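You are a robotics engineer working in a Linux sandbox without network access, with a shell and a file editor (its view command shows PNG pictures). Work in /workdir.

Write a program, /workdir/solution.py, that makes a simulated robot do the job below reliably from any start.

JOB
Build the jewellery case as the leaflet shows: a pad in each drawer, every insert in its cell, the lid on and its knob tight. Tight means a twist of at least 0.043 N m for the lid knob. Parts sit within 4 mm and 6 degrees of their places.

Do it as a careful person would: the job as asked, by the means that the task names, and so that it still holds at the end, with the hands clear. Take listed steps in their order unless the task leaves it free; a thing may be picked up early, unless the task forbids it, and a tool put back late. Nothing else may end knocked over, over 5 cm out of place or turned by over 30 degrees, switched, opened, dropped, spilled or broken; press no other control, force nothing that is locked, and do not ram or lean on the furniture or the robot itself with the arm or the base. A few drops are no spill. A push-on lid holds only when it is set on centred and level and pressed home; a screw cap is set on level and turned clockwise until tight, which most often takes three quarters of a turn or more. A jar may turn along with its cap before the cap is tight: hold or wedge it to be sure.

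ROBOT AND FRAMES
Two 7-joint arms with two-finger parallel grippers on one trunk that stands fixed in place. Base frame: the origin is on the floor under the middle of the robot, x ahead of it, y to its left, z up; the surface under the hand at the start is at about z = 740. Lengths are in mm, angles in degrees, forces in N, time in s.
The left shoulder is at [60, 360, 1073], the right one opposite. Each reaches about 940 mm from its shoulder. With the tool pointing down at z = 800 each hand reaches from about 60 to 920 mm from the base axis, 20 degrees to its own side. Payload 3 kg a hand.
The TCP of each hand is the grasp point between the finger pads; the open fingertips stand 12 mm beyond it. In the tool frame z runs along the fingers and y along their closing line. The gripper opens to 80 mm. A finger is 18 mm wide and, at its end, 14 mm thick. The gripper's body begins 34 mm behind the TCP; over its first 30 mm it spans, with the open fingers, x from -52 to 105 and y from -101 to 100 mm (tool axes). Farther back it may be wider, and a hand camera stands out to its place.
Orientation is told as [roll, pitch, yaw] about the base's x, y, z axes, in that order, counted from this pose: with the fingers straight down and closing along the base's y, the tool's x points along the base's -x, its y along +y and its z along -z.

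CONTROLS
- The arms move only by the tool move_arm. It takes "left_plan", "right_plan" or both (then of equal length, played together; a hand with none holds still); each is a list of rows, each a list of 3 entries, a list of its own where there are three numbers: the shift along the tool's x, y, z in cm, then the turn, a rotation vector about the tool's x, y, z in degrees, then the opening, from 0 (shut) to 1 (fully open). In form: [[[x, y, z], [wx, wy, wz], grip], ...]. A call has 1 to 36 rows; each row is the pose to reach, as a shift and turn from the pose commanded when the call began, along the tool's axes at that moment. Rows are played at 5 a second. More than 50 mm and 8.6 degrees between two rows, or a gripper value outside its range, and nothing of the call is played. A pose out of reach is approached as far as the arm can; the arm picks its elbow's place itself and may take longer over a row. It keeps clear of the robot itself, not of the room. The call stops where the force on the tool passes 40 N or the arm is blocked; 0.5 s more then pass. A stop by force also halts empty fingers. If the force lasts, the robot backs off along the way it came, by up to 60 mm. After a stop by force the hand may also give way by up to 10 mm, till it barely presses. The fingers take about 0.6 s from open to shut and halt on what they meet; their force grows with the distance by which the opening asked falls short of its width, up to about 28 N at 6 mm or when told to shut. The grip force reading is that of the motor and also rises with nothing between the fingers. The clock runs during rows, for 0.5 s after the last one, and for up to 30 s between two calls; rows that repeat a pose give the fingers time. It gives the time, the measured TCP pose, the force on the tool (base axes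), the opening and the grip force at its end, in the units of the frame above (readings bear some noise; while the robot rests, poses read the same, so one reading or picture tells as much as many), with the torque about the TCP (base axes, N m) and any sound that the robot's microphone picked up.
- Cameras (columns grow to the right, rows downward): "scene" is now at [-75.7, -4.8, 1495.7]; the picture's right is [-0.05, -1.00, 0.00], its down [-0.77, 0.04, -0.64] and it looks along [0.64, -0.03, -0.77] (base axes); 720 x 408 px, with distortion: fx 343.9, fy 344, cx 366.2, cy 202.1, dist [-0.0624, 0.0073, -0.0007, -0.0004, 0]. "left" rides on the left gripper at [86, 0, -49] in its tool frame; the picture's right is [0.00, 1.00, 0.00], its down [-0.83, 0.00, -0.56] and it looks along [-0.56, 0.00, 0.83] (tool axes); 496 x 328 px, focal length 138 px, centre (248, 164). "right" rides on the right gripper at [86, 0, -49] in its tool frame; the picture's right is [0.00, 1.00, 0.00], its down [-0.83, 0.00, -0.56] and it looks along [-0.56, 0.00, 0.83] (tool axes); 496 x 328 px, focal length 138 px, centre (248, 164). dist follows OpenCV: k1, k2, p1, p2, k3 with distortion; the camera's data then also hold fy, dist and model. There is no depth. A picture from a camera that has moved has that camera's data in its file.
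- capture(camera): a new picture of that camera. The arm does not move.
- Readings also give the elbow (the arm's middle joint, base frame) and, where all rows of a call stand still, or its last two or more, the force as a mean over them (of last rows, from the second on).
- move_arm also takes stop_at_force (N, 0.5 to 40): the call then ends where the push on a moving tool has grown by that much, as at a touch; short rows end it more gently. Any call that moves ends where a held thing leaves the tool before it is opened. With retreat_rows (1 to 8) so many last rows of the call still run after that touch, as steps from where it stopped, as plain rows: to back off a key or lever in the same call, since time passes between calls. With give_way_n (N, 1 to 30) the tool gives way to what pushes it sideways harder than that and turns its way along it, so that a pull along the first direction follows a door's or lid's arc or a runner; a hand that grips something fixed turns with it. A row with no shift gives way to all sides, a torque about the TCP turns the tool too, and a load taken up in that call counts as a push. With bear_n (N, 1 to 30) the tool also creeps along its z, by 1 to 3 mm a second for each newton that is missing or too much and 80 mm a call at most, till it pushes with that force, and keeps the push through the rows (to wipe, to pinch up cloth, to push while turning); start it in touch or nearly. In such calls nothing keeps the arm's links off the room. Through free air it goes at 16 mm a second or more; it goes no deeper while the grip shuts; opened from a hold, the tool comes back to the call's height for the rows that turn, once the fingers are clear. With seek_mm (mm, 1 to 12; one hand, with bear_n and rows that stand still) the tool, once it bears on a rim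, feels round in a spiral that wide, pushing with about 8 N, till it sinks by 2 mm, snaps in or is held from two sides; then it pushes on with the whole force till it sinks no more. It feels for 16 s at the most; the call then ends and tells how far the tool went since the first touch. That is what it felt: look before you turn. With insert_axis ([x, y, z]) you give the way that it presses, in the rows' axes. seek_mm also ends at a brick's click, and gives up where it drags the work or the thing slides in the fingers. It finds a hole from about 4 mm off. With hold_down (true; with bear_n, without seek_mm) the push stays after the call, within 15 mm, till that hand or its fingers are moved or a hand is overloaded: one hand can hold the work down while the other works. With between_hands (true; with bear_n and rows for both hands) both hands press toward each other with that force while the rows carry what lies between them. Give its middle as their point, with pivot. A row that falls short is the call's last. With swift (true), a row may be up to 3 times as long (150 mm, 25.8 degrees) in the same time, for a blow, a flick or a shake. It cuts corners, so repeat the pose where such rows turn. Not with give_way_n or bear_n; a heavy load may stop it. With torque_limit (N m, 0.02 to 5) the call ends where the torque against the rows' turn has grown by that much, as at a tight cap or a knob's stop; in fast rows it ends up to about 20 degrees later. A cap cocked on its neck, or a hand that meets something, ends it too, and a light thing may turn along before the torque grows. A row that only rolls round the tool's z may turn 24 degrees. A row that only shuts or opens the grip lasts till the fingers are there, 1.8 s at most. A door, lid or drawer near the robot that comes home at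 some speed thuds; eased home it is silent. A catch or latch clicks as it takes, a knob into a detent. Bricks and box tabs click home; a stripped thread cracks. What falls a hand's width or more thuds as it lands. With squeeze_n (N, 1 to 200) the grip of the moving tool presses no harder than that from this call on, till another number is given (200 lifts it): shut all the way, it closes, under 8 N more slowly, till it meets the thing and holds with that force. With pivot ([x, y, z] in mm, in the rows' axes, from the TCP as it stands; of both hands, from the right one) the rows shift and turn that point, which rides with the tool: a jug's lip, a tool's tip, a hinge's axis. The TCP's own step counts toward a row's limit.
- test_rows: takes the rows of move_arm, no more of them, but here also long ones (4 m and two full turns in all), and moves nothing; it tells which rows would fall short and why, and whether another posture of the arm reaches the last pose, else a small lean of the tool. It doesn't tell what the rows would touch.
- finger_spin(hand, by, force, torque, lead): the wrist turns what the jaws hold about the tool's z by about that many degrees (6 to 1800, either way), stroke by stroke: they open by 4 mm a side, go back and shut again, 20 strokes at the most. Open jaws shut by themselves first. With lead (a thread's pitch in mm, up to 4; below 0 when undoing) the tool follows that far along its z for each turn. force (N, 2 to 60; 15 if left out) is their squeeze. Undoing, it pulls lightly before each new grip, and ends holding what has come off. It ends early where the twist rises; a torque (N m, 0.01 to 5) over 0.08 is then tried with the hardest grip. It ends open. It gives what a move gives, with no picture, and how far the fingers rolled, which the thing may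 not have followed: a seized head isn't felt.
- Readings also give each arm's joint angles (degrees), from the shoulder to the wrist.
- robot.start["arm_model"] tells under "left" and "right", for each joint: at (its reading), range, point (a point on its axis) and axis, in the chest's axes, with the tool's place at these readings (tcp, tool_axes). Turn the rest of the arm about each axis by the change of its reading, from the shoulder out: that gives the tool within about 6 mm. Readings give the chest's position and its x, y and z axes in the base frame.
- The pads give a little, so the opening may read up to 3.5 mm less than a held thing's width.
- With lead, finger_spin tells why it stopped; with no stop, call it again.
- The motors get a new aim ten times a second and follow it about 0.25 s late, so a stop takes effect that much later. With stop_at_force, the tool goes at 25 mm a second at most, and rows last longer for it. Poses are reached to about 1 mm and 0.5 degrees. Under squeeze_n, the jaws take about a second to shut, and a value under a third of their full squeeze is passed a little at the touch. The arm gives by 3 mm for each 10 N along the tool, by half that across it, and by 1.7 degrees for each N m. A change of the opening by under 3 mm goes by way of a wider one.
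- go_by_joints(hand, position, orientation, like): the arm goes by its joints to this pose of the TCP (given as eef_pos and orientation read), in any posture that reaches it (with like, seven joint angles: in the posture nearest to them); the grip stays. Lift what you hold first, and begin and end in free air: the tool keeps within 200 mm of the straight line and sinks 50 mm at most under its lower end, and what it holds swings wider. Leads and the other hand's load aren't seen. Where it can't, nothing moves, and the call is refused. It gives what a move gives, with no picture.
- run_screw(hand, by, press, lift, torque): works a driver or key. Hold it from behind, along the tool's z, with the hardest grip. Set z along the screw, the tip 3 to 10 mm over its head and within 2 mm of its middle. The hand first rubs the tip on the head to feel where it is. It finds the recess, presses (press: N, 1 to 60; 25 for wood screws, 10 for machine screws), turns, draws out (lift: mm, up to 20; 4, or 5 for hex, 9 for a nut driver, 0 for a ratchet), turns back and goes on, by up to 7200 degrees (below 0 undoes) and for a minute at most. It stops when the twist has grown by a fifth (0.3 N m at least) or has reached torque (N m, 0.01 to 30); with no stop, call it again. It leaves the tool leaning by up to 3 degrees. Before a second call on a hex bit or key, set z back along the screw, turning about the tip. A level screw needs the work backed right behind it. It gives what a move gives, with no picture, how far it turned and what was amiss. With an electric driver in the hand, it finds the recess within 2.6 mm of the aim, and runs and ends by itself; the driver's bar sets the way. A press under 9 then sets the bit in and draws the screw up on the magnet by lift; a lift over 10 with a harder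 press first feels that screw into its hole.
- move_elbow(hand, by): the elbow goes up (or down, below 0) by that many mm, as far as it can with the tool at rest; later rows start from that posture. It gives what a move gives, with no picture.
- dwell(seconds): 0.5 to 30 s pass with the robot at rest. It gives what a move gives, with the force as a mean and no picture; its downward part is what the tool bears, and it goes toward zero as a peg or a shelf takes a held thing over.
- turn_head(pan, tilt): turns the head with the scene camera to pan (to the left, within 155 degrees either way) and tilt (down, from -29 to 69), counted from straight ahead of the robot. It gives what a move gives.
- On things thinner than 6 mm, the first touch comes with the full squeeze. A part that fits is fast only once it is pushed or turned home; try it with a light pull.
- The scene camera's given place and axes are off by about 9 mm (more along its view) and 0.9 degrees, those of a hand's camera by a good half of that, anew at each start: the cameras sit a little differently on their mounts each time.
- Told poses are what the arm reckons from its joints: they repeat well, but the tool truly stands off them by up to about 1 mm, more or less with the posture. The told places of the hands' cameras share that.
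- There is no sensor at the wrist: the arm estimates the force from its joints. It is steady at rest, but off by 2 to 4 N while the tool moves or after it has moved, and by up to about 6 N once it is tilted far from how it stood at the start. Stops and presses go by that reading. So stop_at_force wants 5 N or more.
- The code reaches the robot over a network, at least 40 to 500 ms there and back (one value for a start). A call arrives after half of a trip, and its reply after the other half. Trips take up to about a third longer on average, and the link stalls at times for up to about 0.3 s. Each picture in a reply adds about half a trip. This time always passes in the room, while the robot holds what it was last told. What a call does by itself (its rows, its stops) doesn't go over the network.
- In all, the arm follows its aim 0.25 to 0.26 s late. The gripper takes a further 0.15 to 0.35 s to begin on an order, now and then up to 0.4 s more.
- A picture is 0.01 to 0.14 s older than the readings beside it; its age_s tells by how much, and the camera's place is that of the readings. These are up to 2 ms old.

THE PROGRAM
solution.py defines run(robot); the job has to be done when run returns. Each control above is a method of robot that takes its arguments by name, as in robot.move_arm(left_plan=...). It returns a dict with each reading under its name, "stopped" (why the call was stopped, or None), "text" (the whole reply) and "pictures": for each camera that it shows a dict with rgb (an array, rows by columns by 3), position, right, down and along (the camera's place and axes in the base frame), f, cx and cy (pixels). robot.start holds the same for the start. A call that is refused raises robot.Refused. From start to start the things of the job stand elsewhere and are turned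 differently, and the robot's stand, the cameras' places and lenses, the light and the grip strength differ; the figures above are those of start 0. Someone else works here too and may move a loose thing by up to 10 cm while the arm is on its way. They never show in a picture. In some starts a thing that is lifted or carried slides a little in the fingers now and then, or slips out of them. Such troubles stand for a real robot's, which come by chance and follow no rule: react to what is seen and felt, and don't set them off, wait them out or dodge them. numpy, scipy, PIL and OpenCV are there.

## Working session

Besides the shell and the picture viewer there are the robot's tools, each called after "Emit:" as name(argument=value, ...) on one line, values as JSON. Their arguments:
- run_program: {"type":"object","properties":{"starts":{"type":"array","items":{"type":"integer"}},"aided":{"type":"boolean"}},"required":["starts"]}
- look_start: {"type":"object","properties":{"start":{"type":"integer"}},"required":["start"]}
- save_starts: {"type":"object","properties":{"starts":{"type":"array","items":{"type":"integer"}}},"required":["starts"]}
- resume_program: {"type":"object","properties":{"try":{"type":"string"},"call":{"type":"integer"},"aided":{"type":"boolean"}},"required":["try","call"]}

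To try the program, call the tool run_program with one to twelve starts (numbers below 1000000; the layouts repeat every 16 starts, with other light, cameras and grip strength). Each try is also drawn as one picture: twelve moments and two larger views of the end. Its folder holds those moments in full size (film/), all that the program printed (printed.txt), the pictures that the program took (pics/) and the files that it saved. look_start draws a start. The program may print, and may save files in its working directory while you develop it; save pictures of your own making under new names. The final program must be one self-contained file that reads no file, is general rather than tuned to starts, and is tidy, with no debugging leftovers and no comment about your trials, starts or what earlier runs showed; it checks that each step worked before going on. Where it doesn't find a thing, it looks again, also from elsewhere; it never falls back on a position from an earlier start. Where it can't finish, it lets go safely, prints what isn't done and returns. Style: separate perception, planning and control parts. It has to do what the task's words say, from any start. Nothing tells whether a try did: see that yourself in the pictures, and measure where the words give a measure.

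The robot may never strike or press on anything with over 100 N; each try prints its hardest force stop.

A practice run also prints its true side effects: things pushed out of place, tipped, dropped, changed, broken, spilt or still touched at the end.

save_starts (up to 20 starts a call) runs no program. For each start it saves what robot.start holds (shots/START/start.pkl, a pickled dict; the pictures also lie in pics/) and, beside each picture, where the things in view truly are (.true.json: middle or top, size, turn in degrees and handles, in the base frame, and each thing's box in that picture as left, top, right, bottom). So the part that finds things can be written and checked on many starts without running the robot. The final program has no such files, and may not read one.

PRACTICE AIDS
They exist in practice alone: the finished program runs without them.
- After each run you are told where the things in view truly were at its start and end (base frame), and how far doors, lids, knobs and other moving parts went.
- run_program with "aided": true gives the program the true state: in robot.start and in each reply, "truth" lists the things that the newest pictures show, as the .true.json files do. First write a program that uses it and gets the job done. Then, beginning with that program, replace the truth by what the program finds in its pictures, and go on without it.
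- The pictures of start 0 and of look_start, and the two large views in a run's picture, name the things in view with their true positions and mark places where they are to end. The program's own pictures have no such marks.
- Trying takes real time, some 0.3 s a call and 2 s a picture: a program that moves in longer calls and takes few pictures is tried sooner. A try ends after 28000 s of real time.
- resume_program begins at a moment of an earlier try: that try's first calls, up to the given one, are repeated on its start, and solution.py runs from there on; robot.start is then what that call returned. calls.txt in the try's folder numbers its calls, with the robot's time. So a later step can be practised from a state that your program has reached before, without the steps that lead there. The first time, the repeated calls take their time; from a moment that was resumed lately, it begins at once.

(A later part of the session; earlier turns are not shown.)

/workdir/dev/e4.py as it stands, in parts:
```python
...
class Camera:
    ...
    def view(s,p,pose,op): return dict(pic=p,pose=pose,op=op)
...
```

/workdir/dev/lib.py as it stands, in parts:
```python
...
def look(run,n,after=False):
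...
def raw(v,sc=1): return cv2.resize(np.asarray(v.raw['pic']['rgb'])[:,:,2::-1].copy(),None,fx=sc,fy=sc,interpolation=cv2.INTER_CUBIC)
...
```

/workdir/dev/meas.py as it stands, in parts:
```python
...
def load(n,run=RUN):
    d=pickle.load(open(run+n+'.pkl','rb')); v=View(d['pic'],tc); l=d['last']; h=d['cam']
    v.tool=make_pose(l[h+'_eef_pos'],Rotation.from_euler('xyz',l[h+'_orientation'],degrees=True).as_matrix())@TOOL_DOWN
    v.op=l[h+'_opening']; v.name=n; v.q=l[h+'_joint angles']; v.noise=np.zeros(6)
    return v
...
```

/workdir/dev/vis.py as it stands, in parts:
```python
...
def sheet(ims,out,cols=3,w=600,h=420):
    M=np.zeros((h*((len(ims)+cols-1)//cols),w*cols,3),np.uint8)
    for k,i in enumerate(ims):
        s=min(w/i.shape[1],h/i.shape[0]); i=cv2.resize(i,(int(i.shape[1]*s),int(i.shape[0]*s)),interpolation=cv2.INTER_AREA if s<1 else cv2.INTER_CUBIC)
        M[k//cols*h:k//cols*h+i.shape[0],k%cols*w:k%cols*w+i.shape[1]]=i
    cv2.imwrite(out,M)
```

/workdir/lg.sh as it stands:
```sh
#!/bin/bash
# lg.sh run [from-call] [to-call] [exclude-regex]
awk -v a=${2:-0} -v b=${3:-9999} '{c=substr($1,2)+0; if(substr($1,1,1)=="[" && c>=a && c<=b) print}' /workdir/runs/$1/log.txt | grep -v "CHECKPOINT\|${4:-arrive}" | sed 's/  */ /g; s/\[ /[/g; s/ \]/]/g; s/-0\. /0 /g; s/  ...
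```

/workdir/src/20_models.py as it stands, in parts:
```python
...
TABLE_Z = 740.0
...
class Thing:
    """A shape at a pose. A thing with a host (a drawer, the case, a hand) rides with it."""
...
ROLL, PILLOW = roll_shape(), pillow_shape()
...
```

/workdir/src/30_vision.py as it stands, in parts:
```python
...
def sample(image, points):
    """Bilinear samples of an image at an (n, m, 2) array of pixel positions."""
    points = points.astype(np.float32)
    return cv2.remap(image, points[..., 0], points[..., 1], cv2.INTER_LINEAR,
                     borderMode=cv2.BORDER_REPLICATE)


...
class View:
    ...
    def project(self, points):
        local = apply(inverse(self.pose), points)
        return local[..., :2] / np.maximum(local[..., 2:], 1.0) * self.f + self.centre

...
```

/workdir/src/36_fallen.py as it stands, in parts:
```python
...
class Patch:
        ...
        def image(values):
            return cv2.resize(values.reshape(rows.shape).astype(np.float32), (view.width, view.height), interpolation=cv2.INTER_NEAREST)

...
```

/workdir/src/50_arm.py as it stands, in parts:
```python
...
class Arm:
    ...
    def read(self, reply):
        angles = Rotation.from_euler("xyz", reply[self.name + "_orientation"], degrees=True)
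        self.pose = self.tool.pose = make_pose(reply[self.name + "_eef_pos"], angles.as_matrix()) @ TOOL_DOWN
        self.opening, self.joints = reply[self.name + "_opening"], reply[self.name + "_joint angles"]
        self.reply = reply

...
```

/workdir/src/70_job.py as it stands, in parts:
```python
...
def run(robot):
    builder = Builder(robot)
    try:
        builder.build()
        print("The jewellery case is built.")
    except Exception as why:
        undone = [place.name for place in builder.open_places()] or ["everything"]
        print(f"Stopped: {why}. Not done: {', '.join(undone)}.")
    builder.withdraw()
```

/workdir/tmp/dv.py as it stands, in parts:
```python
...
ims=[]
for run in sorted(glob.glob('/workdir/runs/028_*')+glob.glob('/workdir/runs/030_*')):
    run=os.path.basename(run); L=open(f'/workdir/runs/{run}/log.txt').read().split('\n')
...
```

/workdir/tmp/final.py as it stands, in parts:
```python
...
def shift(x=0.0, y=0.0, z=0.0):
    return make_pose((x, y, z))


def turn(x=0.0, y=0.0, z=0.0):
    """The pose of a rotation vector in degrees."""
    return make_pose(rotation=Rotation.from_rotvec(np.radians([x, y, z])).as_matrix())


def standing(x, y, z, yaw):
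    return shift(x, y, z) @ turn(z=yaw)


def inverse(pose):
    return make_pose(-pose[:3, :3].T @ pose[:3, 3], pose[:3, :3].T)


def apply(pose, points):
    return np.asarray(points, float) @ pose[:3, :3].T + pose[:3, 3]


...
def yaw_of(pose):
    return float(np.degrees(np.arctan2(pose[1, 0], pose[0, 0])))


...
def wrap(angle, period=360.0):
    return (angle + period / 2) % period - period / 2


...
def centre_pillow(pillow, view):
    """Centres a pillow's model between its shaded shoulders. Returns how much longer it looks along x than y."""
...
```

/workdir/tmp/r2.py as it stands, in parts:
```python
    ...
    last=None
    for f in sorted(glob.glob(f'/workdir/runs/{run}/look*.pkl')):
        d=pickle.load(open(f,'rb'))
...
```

View /workdir/tmp/o.png

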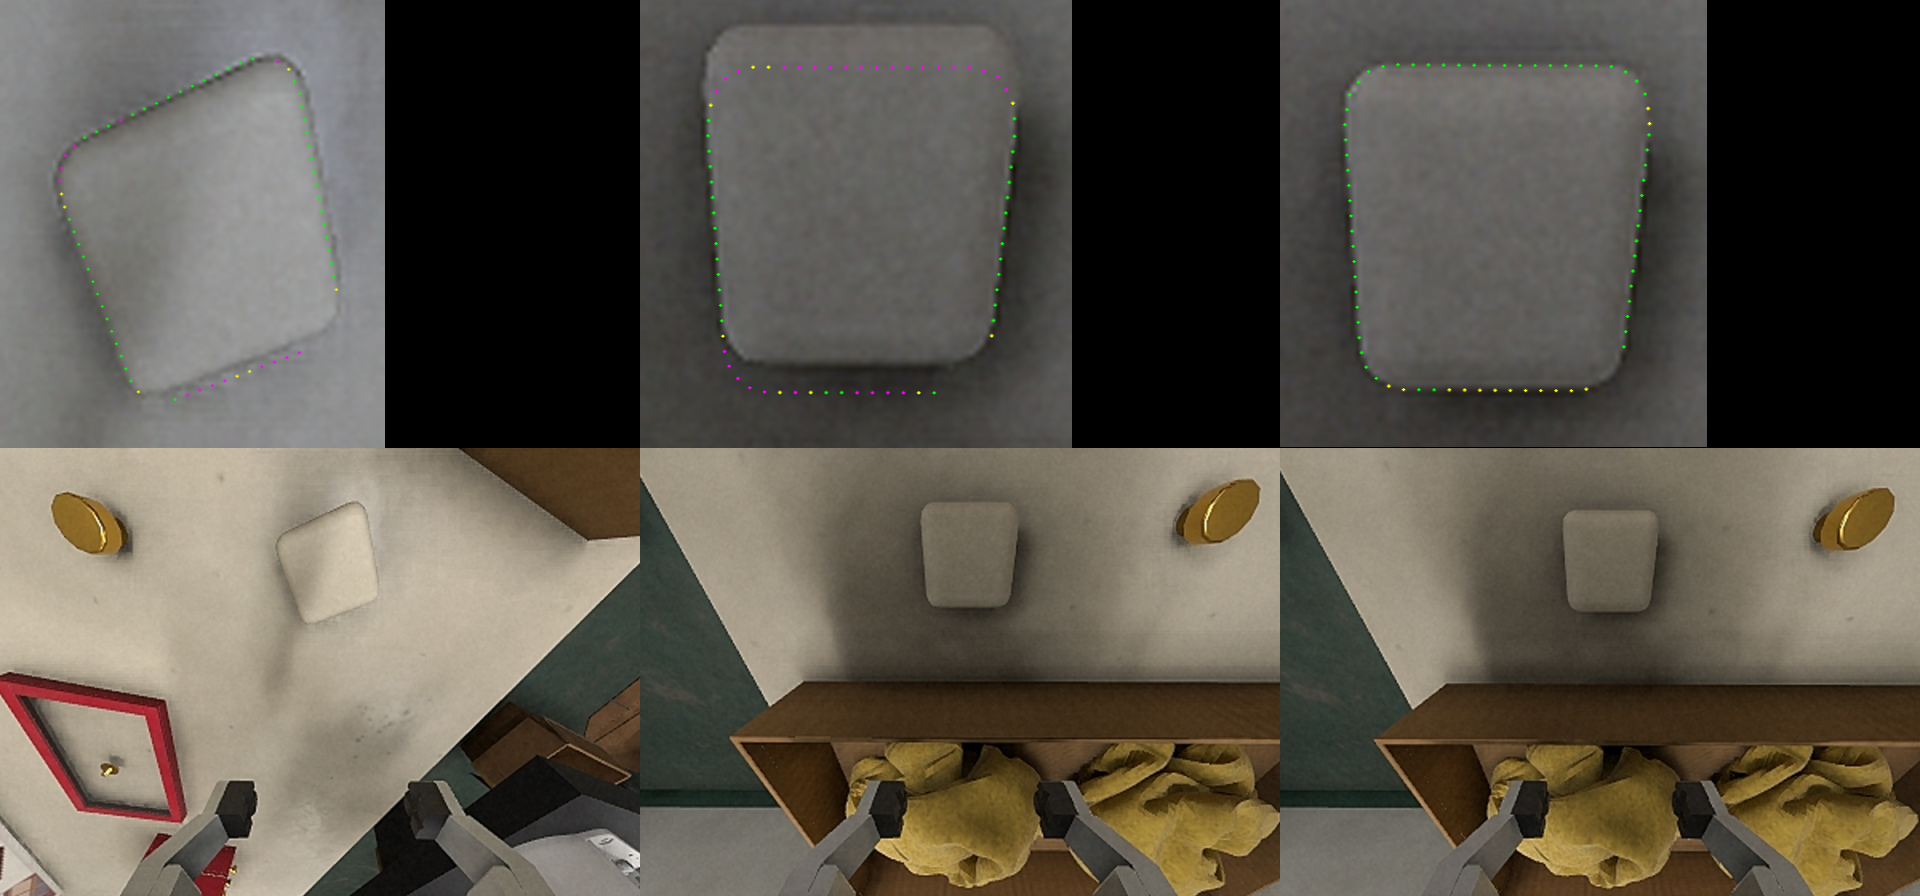

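```bash
cd /workdir && W=220 ./lg.sh 030_start88 470 490 "CHECKP\|arrive"; grep -n "stops so far" runs/030_start8[68]/log.txt | cut -c1-140 | head -4; W=200 ./lg.sh 030_start86 395 480 "CHECKP\|arrive" | grep -v "standing\|grip\|lengthw"; ls runs/030_start88 | grep -v "look\|state"; sed -n 480,490p runs/030_start88/calls.txt; cat runs/030_start88/printed.txt
```

```text
471 JOINTS right (-48,7,83,152,-16,27,-129)
471 standing case 0.98 [-0.04 0.09 0 0 0 0.3] v83
473 JOINTS right (-13,41,30,98,-27,47,-78)
473 standing lid 1.00 [0.4 1.69 0 0 0 -0.22] v84
475 feel [-0.19 -0.08 -14.] [-0.5 -0.1 -14.1] [-0.3 0.6 -1.] False
476 grip lid 3.40 5 40.60
478 JOINTS right (-27,20,56,143,-36,30,-119)
478 measure lid 0.38 [0.07 0 -0.61 0 -0.38 0.11] v85
478 measure case 0.80 [-0.62 -0.03 0 0 0 0.16] v85
484 feel [0 0 -19.73] [-0.3 0 -17.] [-0.2 0.2 2.5] True
484 short -0.27
485 feel [0 0 -6.] [-0.5 -0.1 -0.2] [-0.6 2. 2.] True
487 STOPPED stopped in row 1 (right hand): the force on the tool passed its limit at 40 N (the readings are from after the stop); the commanded pose is now the measured one
490 feel [0. 0 -18.93] [0.1 -0.6 -16.2] [-1.2 0.8 -0.6] True
490 excess lid -0.27
runs/030_start86/log.txt:430:[488 1045] spin [400.4 -84.3 831.2] None (stops so far: 1, the hardest at 40 N,fingers rolled: 360.0,strokes: 3
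runs/030_start86/log.txt:431:[490 1076] spin [400.1 -84.9 831.6] None (stops so far: 1, the hardest at 40 N,fingers rolled: 360.0,strokes: 4
runs/030_start86/log.txt:432:[492 1107] spin [400.7 -83.8 831.2] None (stops so far: 1, the hardest at 40 N,fingers rolled: 360.0,strokes: 4
runs/030_start86/log.txt:433:[494 1145] spin [401.3 -83.9 831.1] the twist at the wrist rose to the torque asked for (stops so far: 1, the h
398 feel [0. 0 -39.93] [0.6 -0.9 -36.2] [-0.5 0.1 1.] True
398 excess stud pad 0.73
399 fill a watch pillow (0.00,right,[464.78 -213.91 740.])
401 JOINTS right (-9,8,48,146,-13,28,-39)
403 JOINTS right (-24,4,52,156,-8,21,-100)
405 feel [-0.54 0.19 -24.9] [-0.8 0.4 -24.5] [0.7 1.7 0.2] False
409 JOINTS right (-6,9,40,151,-17,22,-41)
409 measure case 0.94 [-0.17 0.37 -0.01 0 0 0.13] v70
413 feel [0 0 -12.65] [-0.2 -0.4 -12.5] [1. 2.3 -0.8] False
413 short 0.15
417 feel [0. 0 -40.75] [-0.6 -0.2 -38.5] [-4.6 -2.2 11.8] False
417 excess watch pillow -0.75
418 fill a watch pillow None
418 aside watch pillow (1.79,right,[370. -235.])
420 JOINTS right (-13,-2,52,161,5,19,-74)
422 feel [-0.1 -0.41 -25.25] [-0.3 -0.9 -25.3] [-2. 1.7 -0.3] False
426 feel [0.2 0.29 -12.8] [0.6 -0.2 -12.7] [0.5 1.6 2.1] False
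428 fill a watch pillow (0.00,right,[370. -235. 740.])
430 JOINTS right (13,-12,37,165,17,24,-146)
432 JOINTS right (-8,-1,42,161,2,20,-58)
434 feel [-0.25 0.33 -24.5] [-0.8 0.5 -24.1] [-1. 1.3 0.2] False
438 JOINTS right (-17,4,55,159,-11,18,-130)
438 measure case 0.71 [0.13 -0.13 0 0 0 0.02] v74
444 feel [0 0 -12.54] [-0.6 0 -12.1] [-0.2 -0.7 -1.3] False
444 short 0.44
448 feel [0. 0 -40.94] [-0.2 -0.2 -37.4] [1.7 -0.4 2.7] True
448 excess watch pillow 0.54
449 fill the lid (0.00,right,[588.51 -223.94 740.])
451 JOINTS right (-31,-6,77,156,15,25,-147)
453 JOINTS right (-16,25,35,126,-25,35,-62)
455 feel [0.17 -0.37 -13.8] [0.5 -0.3 -13.7] [-0.2 1.1 0.8] False
458 JOINTS right (-26,18,60,147,-34,28,-116)
458 measure lid 0.40 [0.04 0 0.25 0 -0.09 0.1] v77
458 measure case 0.65 [-0.29 -0.14 -0.01 0 0 -0.] v77
464 feel [0 0 -19.05] [0.1 0 -16.] [-1. 2.8 -0.8] True
464 short 0.05
465 feel [0 0 -6.] [-0.3 0 -0.4] [-0.5 1.5 2.5] True
470 feel [0. 0 -17.35] [0.3 0.1 -14.7] [-1.6 -0.4 0.9] True
470 excess lid -0.35
471 fill the knob (0.00,right,[446.2 -333.73 740.])
474 JOINTS right (-82,6,123,156,-12,27,-128)
474 measure lid 0.96 [0.92 0.85 -0.25 0 0 0.01] v78
477 JOINTS right (-109,-12,121,149,25,25,-49)
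479 feel [0.63 -0.38 -22.6] [1.5 -0.4 -23.1] [-1.2 1.2 -0.2] False
calls.txt
film
film.png
log.txt
pics
printed.txt
solution.py
480 1003.1 s move_arm
481 1004.8 s move_arm
482 1006.9 s move_arm
483 1008.6 s move_arm
484 1011.3 s move_arm
485 1012.7 s move_arm
486 1013.6 s move_arm
487 1014.7 s move_arm
488 1016.1 s move_arm
489 1017.8 s move_arm
490 1020.1 s move_arm
```

```bash
cd /workdir && cat > tmp/pl2.py <<'EOF'
exec(open('/workdir/dev/lib.py').read())
def shoulders(pose,view,across=np.arange(19,27.6,.25)):
    along=np.arange(-13,13.1); strip=np.dstack(np.broadcast_arrays(across[:,None],along[None],21.0)); sh=[]
    for q in (0,90,180,270):
        light=np.log(sample(view.image.mean(axis=2),view.project(apply(pose@turn(z=q),strip)))+0.05)
        slope=ndimage.gaussian_filter1d(light,2.5,axis=0,order=1,mode="nearest"); sh.append(across[np.median(slope,axis=1).argmin()])
    return np.array(sh)
for f in sorted(glob.glob('/workdir/runs/02[78]_*/log.txt')+glob.glob('/workdir/runs/030_*/log.txt')):
    run=f.split('/')[3]
    for l in open(f):
        if 'standing watch pillow' in l:
            n=int(l.split(' v')[-1]); v,th=look(run,n,True)
            t=min((t for t in th if t.shape is PILLOW),key=lambda t:np.linalg.norm(t.position-v.tool[:3,3]))
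            pose=t.pose; tr=v.raw['truth']; err=''
            s=shoulders(pose,v); pose=pose@shift((s[0]-s[2])/2,(s[1]-s[3])/2); s2=shoulders(pose,v)
            if tr:
                it=tr['things'] if isinstance(tr,dict) else tr
                b=min((i for i in it if 'pillow' in i['name']),key=lambda i:np.linalg.norm(t.centre-i['centre']))
                err=((np.array(b['centre'])-apply(pose,PILLOW.middle))@pose[:3,:2], round(wrap(b['yaw']-yaw_of(pose),180)))
            print(run[-7:],n,l.split('pillow')[1].split()[0],s,s[0]+s[2],s[1]+s[3],'|',s2[0]+s2[2],s2[1]+s2[3],*err)
EOF
python tmp/pl2.py | sed 's/  */ /g'
```

```text
start70 70 0.58 [23.75 23.25 23.5 21.25] 47.25 44.5 | 47.5 44.5 [ 0.47 -0.21] 0
start70 72 0.65 [24.75 26.5 22.75 19.75] 47.5 46.25 | 47.5 45.75 [-0.6 -3.1] 0
start70 74 0.19 [24.25 26.5 23.5 19.75] 47.75 46.25 | 47.5 45.5 [-0.15 -4.02] 0
start70 78 0.87 [24.25 26.5 23.25 19.5 ] 47.5 46.0 | 47.5 46.25 [ 0.08 -3.45] 0
start70 80 0.64 [24.5 26.5 23. 19.75] 47.5 46.25 | 47.5 46.75 [-0.34 -4.09] 0
start71 92 0.68 [23.75 21.5 23.5 22.25] 47.25 43.75 | 46.75 44.0 [ 0.65 -0.22] -4
start71 95 0.67 [23.75 23.5 20.25 23. ] 44.0 46.5 | 44.0 46.25 [-0.45 -0.16] 90
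start71 97 0.91 [20.75 23.5 24. 23. ] 44.75 46.5 | 44.5 46.75 [0.29 0.02] 89
start71 107 0.93 [23. 22. 24. 22.5] 47.0 44.5 | 47.25 44.5 [ 0.81 -0.31] -1
start68 69 0.77 [23.25 22.5 24.25 22. ] 47.5 44.5 | 47.5 44.25 [-0.61 -0.91] 1
start68 72 0.59 [22.5 22.75 24.25 22. ] 46.75 44.75 | 46.5 45.0 [-0.24 -0.58] -1
start69 66 0.86 [20.25 22.75 23.5 22.75] 43.75 45.5 | 44.0 45.5 [-0.58 0.32] -90
start69 68 0.95 [24.25 23.5 21.25 23.25] 45.5 46.75 | 45.5 46.75 [0.52 0.09] 90
start69 70 0.90 [21.25 23. 24.25 23. ] 45.5 46.0 | 45.5 46.5 [-0.45 -0.14] 90
start69 73 0.91 [22.5 20. 24. 23. ] 46.5 43.0 | 46.5 42.75 [ 0.14 -0.23] 0
start71 82 0.76 [19.5 22.75 24. 23.5 ] 43.5 46.25 | 43.5 46.5 [-0.3 -0.34] -89
start71 85 0.63 [23.75 23.5 20.5 23.25] 44.25 46.75 | 44.75 46.5 [-0.59 -0.13] 90
start71 87 0.65 [21. 23.25 23.75 23.25] 44.75 46.5 | 44.75 46.75 [0.16 0.2 ] 89
start72 67 0.53 [24.25 22.5 19.75 24. ] 44.0 46.5 | 43.75 46.5 [-0.58 0.8 ] 90
start72 70 0.66 [23.5 22.25 22.75 22.25] 46.25 44.5 | 46.5 44.75 [-0.3 -0.81] 4
start73 11 0.75 [20.5 23. 24. 23.5] 44.5 46.5 | 44.5 46.25 [ 0.06 -0.21] -90
start73 71 0.72 [23. 22.75 24. 22.5 ] 47.0 45.25 | 47.0 45.0 [-0.59 0.77] 0
start73 74 0.52 [24. 23. 19.75 23.25] 43.75 46.25 | 44.0 46.0 [-1.66 -0.36] 90
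start73 76 0.54 [19.5 22.75 24. 23.25] 43.5 46.0 | 43.25 45.75 [1.06 1.15] 89
start74 91 0.79 [22.75 21.25 24. 22.75] 46.75 44.0 | 46.75 44.0 [ 0.73 -0.08] 1
start74 93 0.97 [23.75 22.75 24. 23. ] 47.75 45.75 | 48.0 46.0 [ 1.28 -0.4 ] 0
start74 95 0.84 [20.75 22. 19. 27.5 ] 39.75 49.5 | 38.5 50.75 [0.16 2.98] 0
start76 82 0.95 [22.5 20.75 24. 22.75] 46.5 43.5 | 46.5 43.5 [-0.32 0.48] 1
start76 85 0.58 [22.75 22.75 24. 21.5 ] 46.75 44.25 | 46.75 44.5 [-0.62 0.12] 1
start77 71 0.64 [20.25 23. 24.25 23.25] 44.5 46.25 | 44.5 46.0 [ 0.11 -1.43] -90
start77 73 0.64 [22. 20.25 24.25 23. ] 46.25 43.25 | 46.0 43.25 [-1.5 0.03] -1
start77 75 0.96 [24.25 22.5 24.25 22.75] 48.5 45.25 | 48.5 45.0 [-0.85 -0.58] 1
start77 77 0.05 [27.5 23. 26.5 21.5] 54.0 44.5 | 54.0 44.5 [-7.05 -2.48] 2
start77 78 0.81 [21.75 23. 24.25 20.5 ] 46.0 43.5 | 46.0 43.5 [-0.54 -1.55] 1
start77 80 0.84 [24.25 22.75 23.5 21.75] 47.75 44.5 | 47.5 44.75 [-0.86 -2.23] 0
start78 71 0.80 [24. 23.5 20.25 23.25] 44.25 46.75 | 44.25 46.75 [-0.55 0.33] 90
start78 73 0.95 [23.75 21.5 26.5 21.25] 50.25 42.75 | 50.5 42.75 [ 2.22 -1.09] 0
start78 76 0.57 [22.25 20.75 24. 23. ] 46.25 43.75 | 46.5 43.5 [ 0.02 -1.09] 0
start79 85 0.97 [24. 23.25 20.5 23.25] 44.5 46.5 | 44.5 46.0 [-0.39 0.34] 90
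start79 88 0.67 [19.25 21.25 26.75 26.25] 46.0 47.5 | 48.0 48.25 [3.1 2.98] -1
start79 90 0.64 [19.5 21.5 26.75 26.75] 46.25 48.25 | 48.5 48.25 [4.04 2.47] -1
start80 68 0.59 [22.5 21.25 24. 23. ] 46.5 44.25 | 46.5 44.25 [-0.59 0.18] 2
start80 71 0.67 [24. 23. 20.5 23.5] 44.5 46.5 | 44.5 46.25 [-0.41 -1.08] 90
start81 76 0.96 [24.25 24. 20.25 23.25] 44.5 47.25 | 44.5 47.0
start81 78 0.96 [20.25 23.25 24.25 23.75] 44.5 47.0 | 44.25 47.0
start81 80 0.87 [24. 23. 23.5 22.75] 47.5 45.75 | 47.5 45.75
start81 82 1.00 [23.75 23. 24. 22.75] 47.75 45.75 | 47.5 45.75
start82 78 0.81 [20.25 23.25 24. 23.25] 44.25 46.5 | 44.0 46.5
start82 80 0.91 [23.25 21.5 23.5 23. ] 46.75 44.5 | 47.0 44.5
start82 83 0.86 [20.25 23. 23.75 23.25] 44.0 46.25 | 44.25 46.5
start82 85 0.56 [19.75 23.25 24.25 22.75] 44.0 46.0 | 43.75 46.25
start83 66 0.41 [20.25 23.25 24. 23. ] 44.25 46.25 | 44.25 46.5
start83 68 0.85 [22.25 23. 21.5 22.75] 43.75 45.75 | 43.75 45.5
start83 70 1.00 [23.75 22.5 23.75 22.75] 47.5 45.25 | 47.5 45.5
start85 67 0.97 [23.75 22.75 23.25 22.5 ] 47.0 45.25 | 47.0 45.5
start85 70 0.92 [22.75 20.75 24. 22.5 ] 46.75 43.25 | 46.75 43.25
start86 69 0.84 [23.5 23. 23.75 21.5 ] 47.25 44.5 | 47.5 44.5
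start86 71 0.80 [24. 25.5 22.75 19.5 ] 46.75 45.0 | 47.0 44.5
start86 73 0.87 [24.25 26.25 22.25 19.75] 46.5 46.0 | 46.25 44.25
start87 206 0.72 [23.25 21.25 24. 23. ] 47.25 44.25 | 47.5 44.0
start87 208 1.00 [24. 24.25 20. 24.75] 44.0 49.0 | 44.0 49.0
start87 211 0.72 [24. 23.25 20.25 23.25] 44.25 46.5 | 44.0 46.5
start87 213 0.98 [20.5 23.25 24. 23.25] 44.5 46.5 | 44.5 46.25
start88 78 0.55 [24. 23. 19.75 24. ] 43.75 47.0 | 43.75 47.0
start88 81 0.60 [24.25 22.75 20.25 23.75] 44.5 46.5 | 44.25 46.5
start89 11 0.88 [22.25 22.5 24.25 22.75] 46.5 45.25 | 46.5 45.25
start89 67 0.53 [20. 23. 24. 23.25] 44.0 46.25 | 43.5 45.75
start89 70 0.73 [22.75 22.5 24.25 22.75] 47.0 45.25 | 47.0 45.25
start90 66 0.75 [22.25 21. 24. 23. ] 46.25 44.0 | 46.25 43.5
start90 68 0.68 [24.5 24.75 24.25 22.5 ] 48.75 47.25 | 48.75 47.25
start90 70 0.95 [26.5 26.5 21.25 19.75] 47.75 46.25 | 48.25 46.5
start91 66 0.52 [24. 23. 20. 23.25] 44.0 46.25 | 43.75 46.25
start91 68 0.55 [21. 22.75 22.5 22.75] 43.5 45.5 | 43.5 45.5
start91 70 0.31 [23.75 27.25 24. 27.5 ] 47.75 54.75 | 47.75 54.75
start91 72 1.00 [24. 22.5 23.75 22.5 ] 47.75 45.0 | 47.75 45.25
start92 69 0.78 [24. 22.75 20. 22.75] 44.0 45.5 | 44.0 45.5
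start92 71 0.56 [19.25 22.75 23.75 23. ] 43.0 45.75 | 42.5 45.5
start92 74 0.78 [20.25 22.75 24. 23.5 ] 44.25 46.25 | 44.0 46.5
```

```bash
cd /workdir && cat > tmp/pl3.py <<'EOF'
exec(open('/workdir/dev/lib.py').read())
data=[]
for f in sorted(glob.glob('/workdir/runs/02*_*/log.txt')):
    run=f.split('/')[3]
    for l in open(f):
        if 'standing watch pillow' in l:
            n=int(l.split(' v')[-1])
            try: v,th=look(run,n,True)
            except Exception as e: continue
            tr=v.raw['truth']
            if not tr: continue
            t=min((t for t in th if t.shape is PILLOW),key=lambda t:np.linalg.norm(t.position-v.tool[:3,3]))
            it=tr['things'] if isinstance(tr,dict) else tr
            c=[i for i in it if 'pillow' in i['name']]
            if not c: continue
            b=min(c,key=lambda i:np.linalg.norm(t.centre-i['centre']))
            if np.linalg.norm(t.centre-b['centre'])>12 or abs(b['centre'][2]-753)>1.5: continue
            data.append((run,n,standing(*b['centre'][:2],TABLE_Z,b['yaw'])))
pickle.dump(data,open('tmp/pillows.pkl','wb')); print(len(data), b)
ims=[]
for run,n,pose in data[-60:]:
    v,th=look(run,n,True); P=v.project(apply(pose,PILLOW.vertices)); c=P.mean(0).round().astype(int)
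    im=cv2.getRectSubPix(v.image,(100,100),tuple(map(float,c))); im=im/np.median(im[40:60,40:60])
    im=cv2.resize(np.clip((im-0.35)*270,0,255).astype(np.uint8)[:,:,::-1],(190,190),interpolation=cv2.INTER_CUBIC)
    cv2.putText(im,run[-2:]+':%d'%n,(2,12),0,0.4,(0,255,255),1); ims.append(im)
sheet(ims,'tmp/o.png',10,190,190)
# final pillow yaws of the aided runs
for run in sorted(glob.glob('runs/028_*')):
    d=pickle.load(open(sorted(glob.glob(run+'/look*.pkl'))[-1],'rb')); it=d['truth']; it=it['things'] if isinstance(it,dict) else it
    cy=[i['yaw'] for i in it if i['name']=='jewellery case']
    print(run[-2:],[round(wrap(i['yaw']-cy[0],180)) for i in it if 'pillow' in i['name'] and cy],end='; ')
EOF
python tmp/pl3.py
```

```text
149 {'name': 'watch pillow', 'centre': [486.0, -207.0, 753.0], 'size': [49.0, 46.0, 26.0], 'yaw': -3.0, 'tilt': 0, 'foot_top_z': [740.0, 766.0]}
68 [0, 0]; 69 [0, 0]; 71 [0, 1]; 72 [1, 1]; 73 [0, 0]; 74 [0, 1]; 75 [-14, -48]; 76 [0, 0]; 77 [0, 0]; 78 [0, 0]; 79 [0, 0]; 80 [0, 0]; 
```

View /workdir/tmp/o.png

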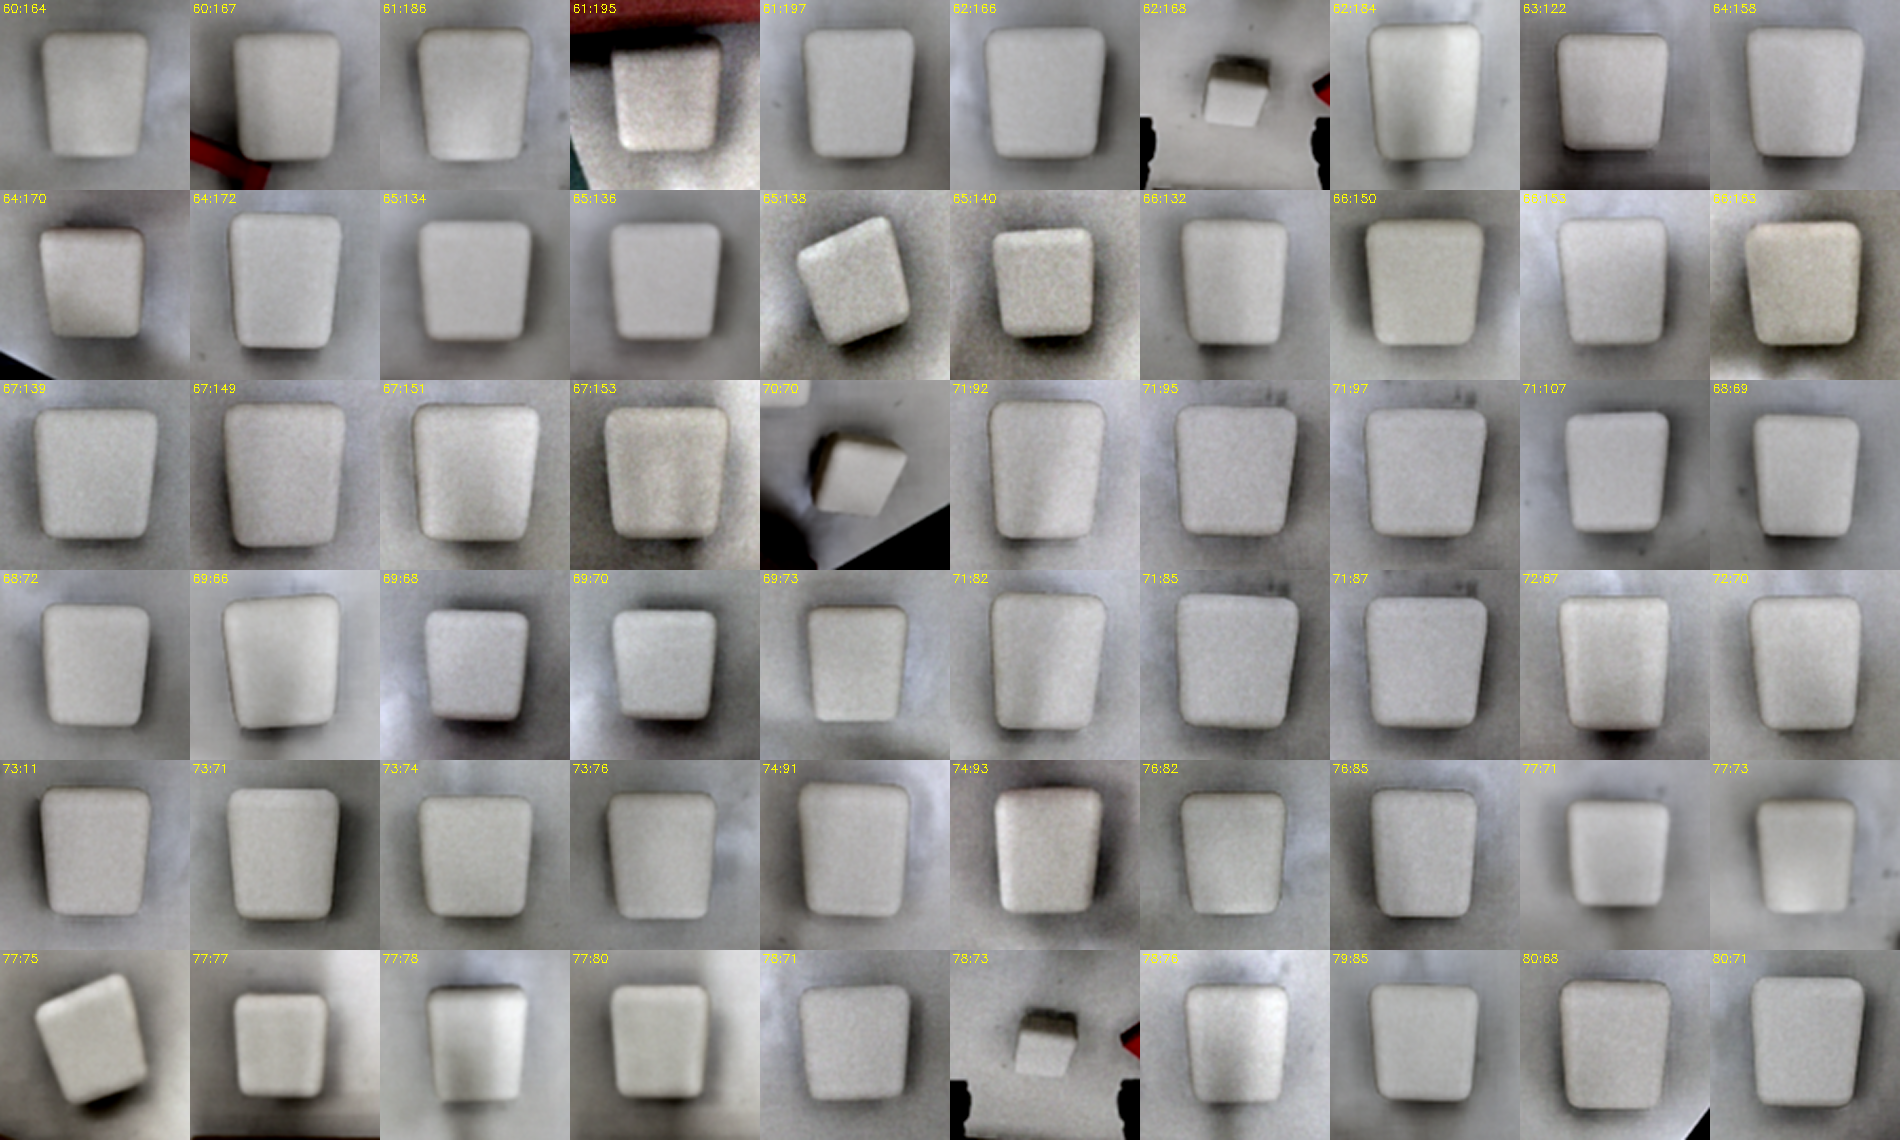

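```bash
cd /workdir && cat > tmp/pl4.py <<'EOF'
exec(open('/workdir/dev/lib.py').read())
def centre2(pillow, view, lo=42.5, hi=49, pw=0.5):
    across, along = np.arange(12, 34.1, 0.25), np.arange(-11, 11.1)
    strip, falls = np.dstack(np.broadcast_arrays(across[:, None], along[None], 21.0)), []
    for quarter in (0, 90, 180, 270):
        light = np.log(sample(view.image.mean(axis=2), view.project(apply(pillow.pose @ turn(z=quarter), strip))) + 0.05)
        falls.append(np.median(-ndimage.gaussian_filter1d(light, 2.5, axis=0, order=1, mode="nearest"), axis=1).clip(0)**pw)
    widths, middles = np.add.outer(across, across), np.subtract.outer(across, across) / 2
    x, y = (np.argmax(np.add.outer(falls[k], falls[k + 2]) * (widths > lo) * (widths < hi)) for k in (0, 1))
    pillow.pose = pillow.pose @ shift(middles.flat[x], middles.flat[y])
    return widths.flat[x] - widths.flat[y]
D=[]
for run,n,pose in pickle.load(open('tmp/pillows.pkl','rb')):
    v,th=look(run,n,True)
    if np.linalg.norm(v.pose[:2,3]-pose[:2,3])<75: D.append((run,n,pose,v))
print(len(D)); rng=np.random.default_rng(0)
for name,f,amp in (('old',centre_pillow,1.5),('new',centre2,1.5),('new8',centre2,8),('new8 pw1',lambda p,v:centre2(p,v,pw=1),8),('twice',lambda p,v:(centre2(p,v),centre2(p,v))[1],8),('new+old',lambda p,v:(centre2(p,v),centre_pillow(p,v))[1],8)):
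    E=[];P=[]
    for run,n,pose,v in D:
        for k in range(4):
            t=Thing(PILLOW,pose@shift(*rng.uniform(-amp,amp,2))@turn(z=rng.normal()*1.5)); E.append(f(t,v)); P.append(np.abs((inverse(pose)@t.pose)[:2,3]).max())
    E=np.array(E);P=np.array(P)
    print(name,'ev pct',np.percentile(E,[0,1,5,50,95,99,100]),'neg',(E<0).sum(),'<1.2',(E<1.2).sum(),len(E),'pos',np.percentile(P,[50,95,99,100]),{D[i//4][:2] for i in np.flatnonzero((E<0)|(P>2.5))})
v,th=look('030_start91',70,True); t=min((t for t in th if t.shape is PILLOW),key=lambda t:np.linalg.norm(t.position-v.pose[:3,3])); print(t.position,yaw_of(t.pose),centre2(t,v),t.position,centre2(t,v),t.position)
EOF
python tmp/pl4.py
```

```text
142
old ev pct [0.75 1.   1.5  2.25 3.5  4.   4.5 ] neg 0 <1.2 10 568 pos [0.6  1.57 2.11 2.23] set()
new ev pct [0.75 1.   1.5  2.5  3.5  4.   4.75] neg 0 <1.2 8 568 pos [0.63 1.59 2.21 2.32] set()
new8 ev pct [0.5  1.   1.5  2.5  3.5  3.83 5.  ] neg 0 <1.2 10 568 pos [0.61 1.58 2.32 2.87] {('022_start47', 146), ('028_start77', 77)}
new8 pw1 ev pct [0.5  0.75 1.5  2.5  3.5  4.   4.5 ] neg 0 <1.2 15 568 pos [0.62 1.61 2.18 2.66] {('028_start77', 80)}
twice ev pct [0.75 1.17 1.5  2.5  3.5  4.08 4.5 ] neg 0 <1.2 6 568 pos [0.61 1.65 2.2  2.33] set()
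new+old ev pct [0.5 1.  1.5 2.5 3.5 4.  4.5] neg 0 <1.2 7 568 pos [0.6  1.62 2.28 2.36] set()
[ 520.28 -576.4   740.  ] -0.014631606838401718 2.25 [ 520.28 -571.53  740.  ] 3.0 [ 520.28 -571.53  740.  ]
```

```bash
cd /workdir && cat > tmp/dv2.py <<'EOF'
exec(open('/workdir/dev/lib.py').read())
def ends(t,view):
    half,height=t.shape.size[0]/2,t.shape.height
    corners=np.array(list(itertools.product((-half,half),[0],(0,height))))
    rows=view.project(apply(t.pose,corners))[:,1]
    out=[]; offs=np.arange(-16,16.1,0.25)
    for corner,sense in ((corners[rows.argmin()],-1),(corners[rows.argmax()],1)):
        px=view.project(apply(t.pose,corner))
        grid=px+np.dstack(np.broadcast_arrays(np.arange(-2,2.1,.5)[None],sense*offs[:,None]))
        col=sample(view.image,grid); warm=((col[...,0]-col[...,2])/(col[...,0]+col[...,2]+0.08))
        prof=np.sort(warm,axis=1)[:,-4:].mean(axis=1)
        fall=-ndimage.gaussian_filter1d(prof,4,order=1,mode='nearest')*10
        k=fall.argmax(); out+= [offs[k],fall[k]]
    return np.array(out)
ims=[]
for run in sorted(glob.glob('/workdir/runs/02[78]_*')+glob.glob('/workdir/runs/030_*')):
    run=os.path.basename(run); L=open(f'/workdir/runs/{run}/log.txt').read().split('\n'); row=[]
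    for k,l in enumerate(L):
        if ' grip ' in l and 'divider' in l:
            m=next((x for x in L[k:k+8] if 'measure case' in x),None)
            if not m: continue
            n=int(m.split(' v')[-1]); sh=[x.split('short')[-1] for x in L[k:k+22] if '] short' in x][:1]
            v,th=look(run,n,True); t=next((t for t in th if t.carried),None)
            if t is None: continue
            e=ends(t,v); row.append('%s %5.2f(%.2f) %5.2f(%.2f) s%s'%(t.shape.name[0],*e,sh[0] if sh else ''))
    print(run[-2:],' | '.join(row))
EOF
python tmp/dv2.py
```

```text
68 
69 l  0.00(0.16)  3.00(0.14) s 7.51 | s 11.00(0.23)  1.00(0.09) s | s  0.50(0.14)  0.25(0.25) s 8.60
70 l 11.50(0.18) -9.75(0.13) s 4.14 | s  0.75(0.19)  1.50(0.07) s 0.98 | s  0.25(0.21)  1.75(0.04) s 0.87
71 l  8.75(0.17)  5.50(0.13) s -1.78 | s  1.00(0.19) -9.00(0.11) s 2.27 | s -0.75(0.19) -0.25(0.12) s 0.29
68 l 11.25(0.14) -0.75(0.09) s 0.10 | s  0.50(0.15)  0.50(0.13) s 0.35 | s  0.50(0.14)  0.75(0.13) s 0.18
69 l  0.75(0.12) -1.25(0.12) s 0.70 | s  0.00(0.16)  1.00(0.08) s 0.36 | s  0.50(0.13)  1.50(0.33) s 1.78
71 l 13.00(0.23) -0.50(0.12) s 0.30 | s -0.25(0.18)  0.00(0.13) s 0.13 | s  0.00(0.19) -0.50(0.11) s 0.26
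72 l 12.25(0.16)  2.00(0.14) s 0.09 | s  0.00(0.19) 13.50(0.30) s 0.44 | s  0.25(0.17) 13.75(0.26) s 0.31
73 l 11.50(0.23) 14.75(0.24) s 0.51 | s  0.75(0.21)  9.75(0.19) s 0.51 | s  0.00(0.22) -0.50(0.17) s 0.75
74 l  7.00(0.25)  3.50(0.27) s 0.39 | s -0.50(0.18)  1.00(0.10) s 0.29 | s -0.25(0.16)  0.25(0.09) s 0.02
75 
76 l 12.25(0.18)  1.25(0.12) s 0.59 | s  0.50(0.18) -0.25(0.12) s 0.28 | s  0.25(0.18)  0.00(0.12) s 0.28
77 l  0.75(0.16) -11.75(0.13) s 0.29 | s  0.00(0.20)  1.00(0.08) s 0.35 | s  0.00(0.20) 10.75(0.25) s 0.31
78 l 13.75(0.13)  0.00(0.09) s 0.29 | s  0.00(0.18)  0.25(0.10) s 0.58 | s  0.00(0.17)  0.75(0.10) s 0.10
79 l 11.75(0.31) -0.50(0.17) s 0.51 | s  0.75(0.11) -1.00(0.11) s 0.62 | s  0.00(0.15) -1.00(0.14) s 0.63
80 l  6.50(0.23)  0.50(0.12) s -0.11 | s  0.25(0.16)  0.25(0.10) s 0.38 | s  0.50(0.16) -0.25(0.11) s 0.17
81 l 14.25(0.16)  0.50(0.18) s 4.30 | s  0.00(0.19)  2.00(0.32) s 0.60 | s  0.25(0.19) -0.25(0.11) s 0.06
82 l  7.00(0.32) 14.50(0.24) s 0.10 | s  0.25(0.21) 15.25(0.11) s 0.33 | s  0.75(0.20)  7.50(0.14) s 0.37
83 l  2.50(0.15)  9.75(0.10) s 0.10 | s  1.25(0.11) 14.25(0.10) s 0.37 | s  1.00(0.14)  0.75(0.16) s 0.41
84 l 12.25(0.28) -0.25(0.11) s 0.20 | s  1.75(0.17) -4.75(0.13) s 25.59 | s  0.25(0.16)  1.50(0.14) s 0.37
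85 l  9.25(0.19)  1.25(0.09) s 0.29 | s  0.75(0.21)  2.00(0.11) s 0.42 | s  0.00(0.17) -0.25(0.14) s 0.28
86 l 15.00(0.17)  1.25(0.13) s 0.50 | s  0.25(0.18)  2.50(0.05) s 0.80 | s  0.50(0.17) 15.25(0.03) s 0.49
87 l 12.00(0.17)  6.50(0.08) s 1.90 | s -0.25(0.19) 13.50(0.18) s 0.36 | s -0.50(0.18) 12.25(0.16) s -0.31
88 l  3.75(0.20)  1.25(0.15) s 0.00 | s  0.75(0.21)  1.75(0.07) s 0.36 | s  0.50(0.19)  1.75(0.04) s 0.30
89 l  0.00(0.22) 15.00(0.31) s 0.39 | s  0.00(0.20)  6.75(0.15) s 0.38 | s -0.25(0.21)  0.25(0.15) s -0.06
90 l 11.50(0.20)  0.00(0.18) s 0.80 | s  0.25(0.15) -3.00(0.12) s 0.36 | s  0.00(0.13)  1.25(0.41) s 0.39
91 l  8.00(0.35)  2.00(0.08) s 0.58 | s  0.75(0.17)  9.25(0.34) s 0.72 | s -0.25(0.17) -0.25(0.15) s 0.27
92 l 11.50(0.18)  3.00(0.11) s 0.20 | s  0.00(0.16) -3.25(0.02) s -0.00 | s -1.00(0.15)  3.00(0.03) s 0.49
```

```bash
cd /workdir && cat > tmp/dv3.py <<'EOF'
exec(open('/workdir/dev/lib.py').read())
D=[]
for run in sorted(glob.glob('/workdir/runs/02[78]_*')+glob.glob('/workdir/runs/030_*')):
    run=os.path.basename(run); L=open(f'/workdir/runs/{run}/log.txt').read().split('\n')
    for k,l in enumerate(L):
        if ' grip ' in l and 'divider' in l:
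            m=next((x for x in L[k:k+8] if 'measure case' in x),None)
            if not m: continue
            n=int(m.split(' v')[-1]); sh=[x.split('short')[-1] for x in L[k:k+22] if '] short' in x][:1]
            v,th=look(run,n,True); t=next((t for t in th if t.carried),None)
            if t is not None and run[:3]!='027': D.append((run,n,sh[0] if sh else ''))
pickle.dump(D,open('tmp/dividers.pkl','wb'))
cols={'l':[],'s':[]}
for run,n,sh in D:
    v,th=look(run,n,True); t=next(t for t in th if t.carried); half=t.shape.size[0]/2
    c=np.array(list(itertools.product((-half,half),[0],(0,28)))); P=v.project(apply(t.pose,c)); o=np.argsort(P[:,1]); parts=[]
    for q in (P[o[0]],P[o[-1]]):
        im=cv2.getRectSubPix(v.image,(16,36),tuple(map(float,q))); im=cv2.resize((np.clip(im/1.3,0,1)**.6*255).astype(np.uint8)[:,:,::-1],None,fx=5,fy=5,interpolation=cv2.INTER_CUBIC)
        cv2.line(im,(0,90),(10,90),(0,255,0),1); parts.append(im)
    im=np.vstack(parts); cv2.putText(im,run[-2:],(2,12),0,0.45,(0,255,255),1); cols[t.shape.name[0]].append(im)
sheet(cols['l'][:24]+[np.zeros((5,5,3),np.uint8)]*(24-len(cols['l']))+cols['s'],'tmp/o.png',24,80,360)
EOF
python tmp/dv3.py
```

```text
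(no output)
```

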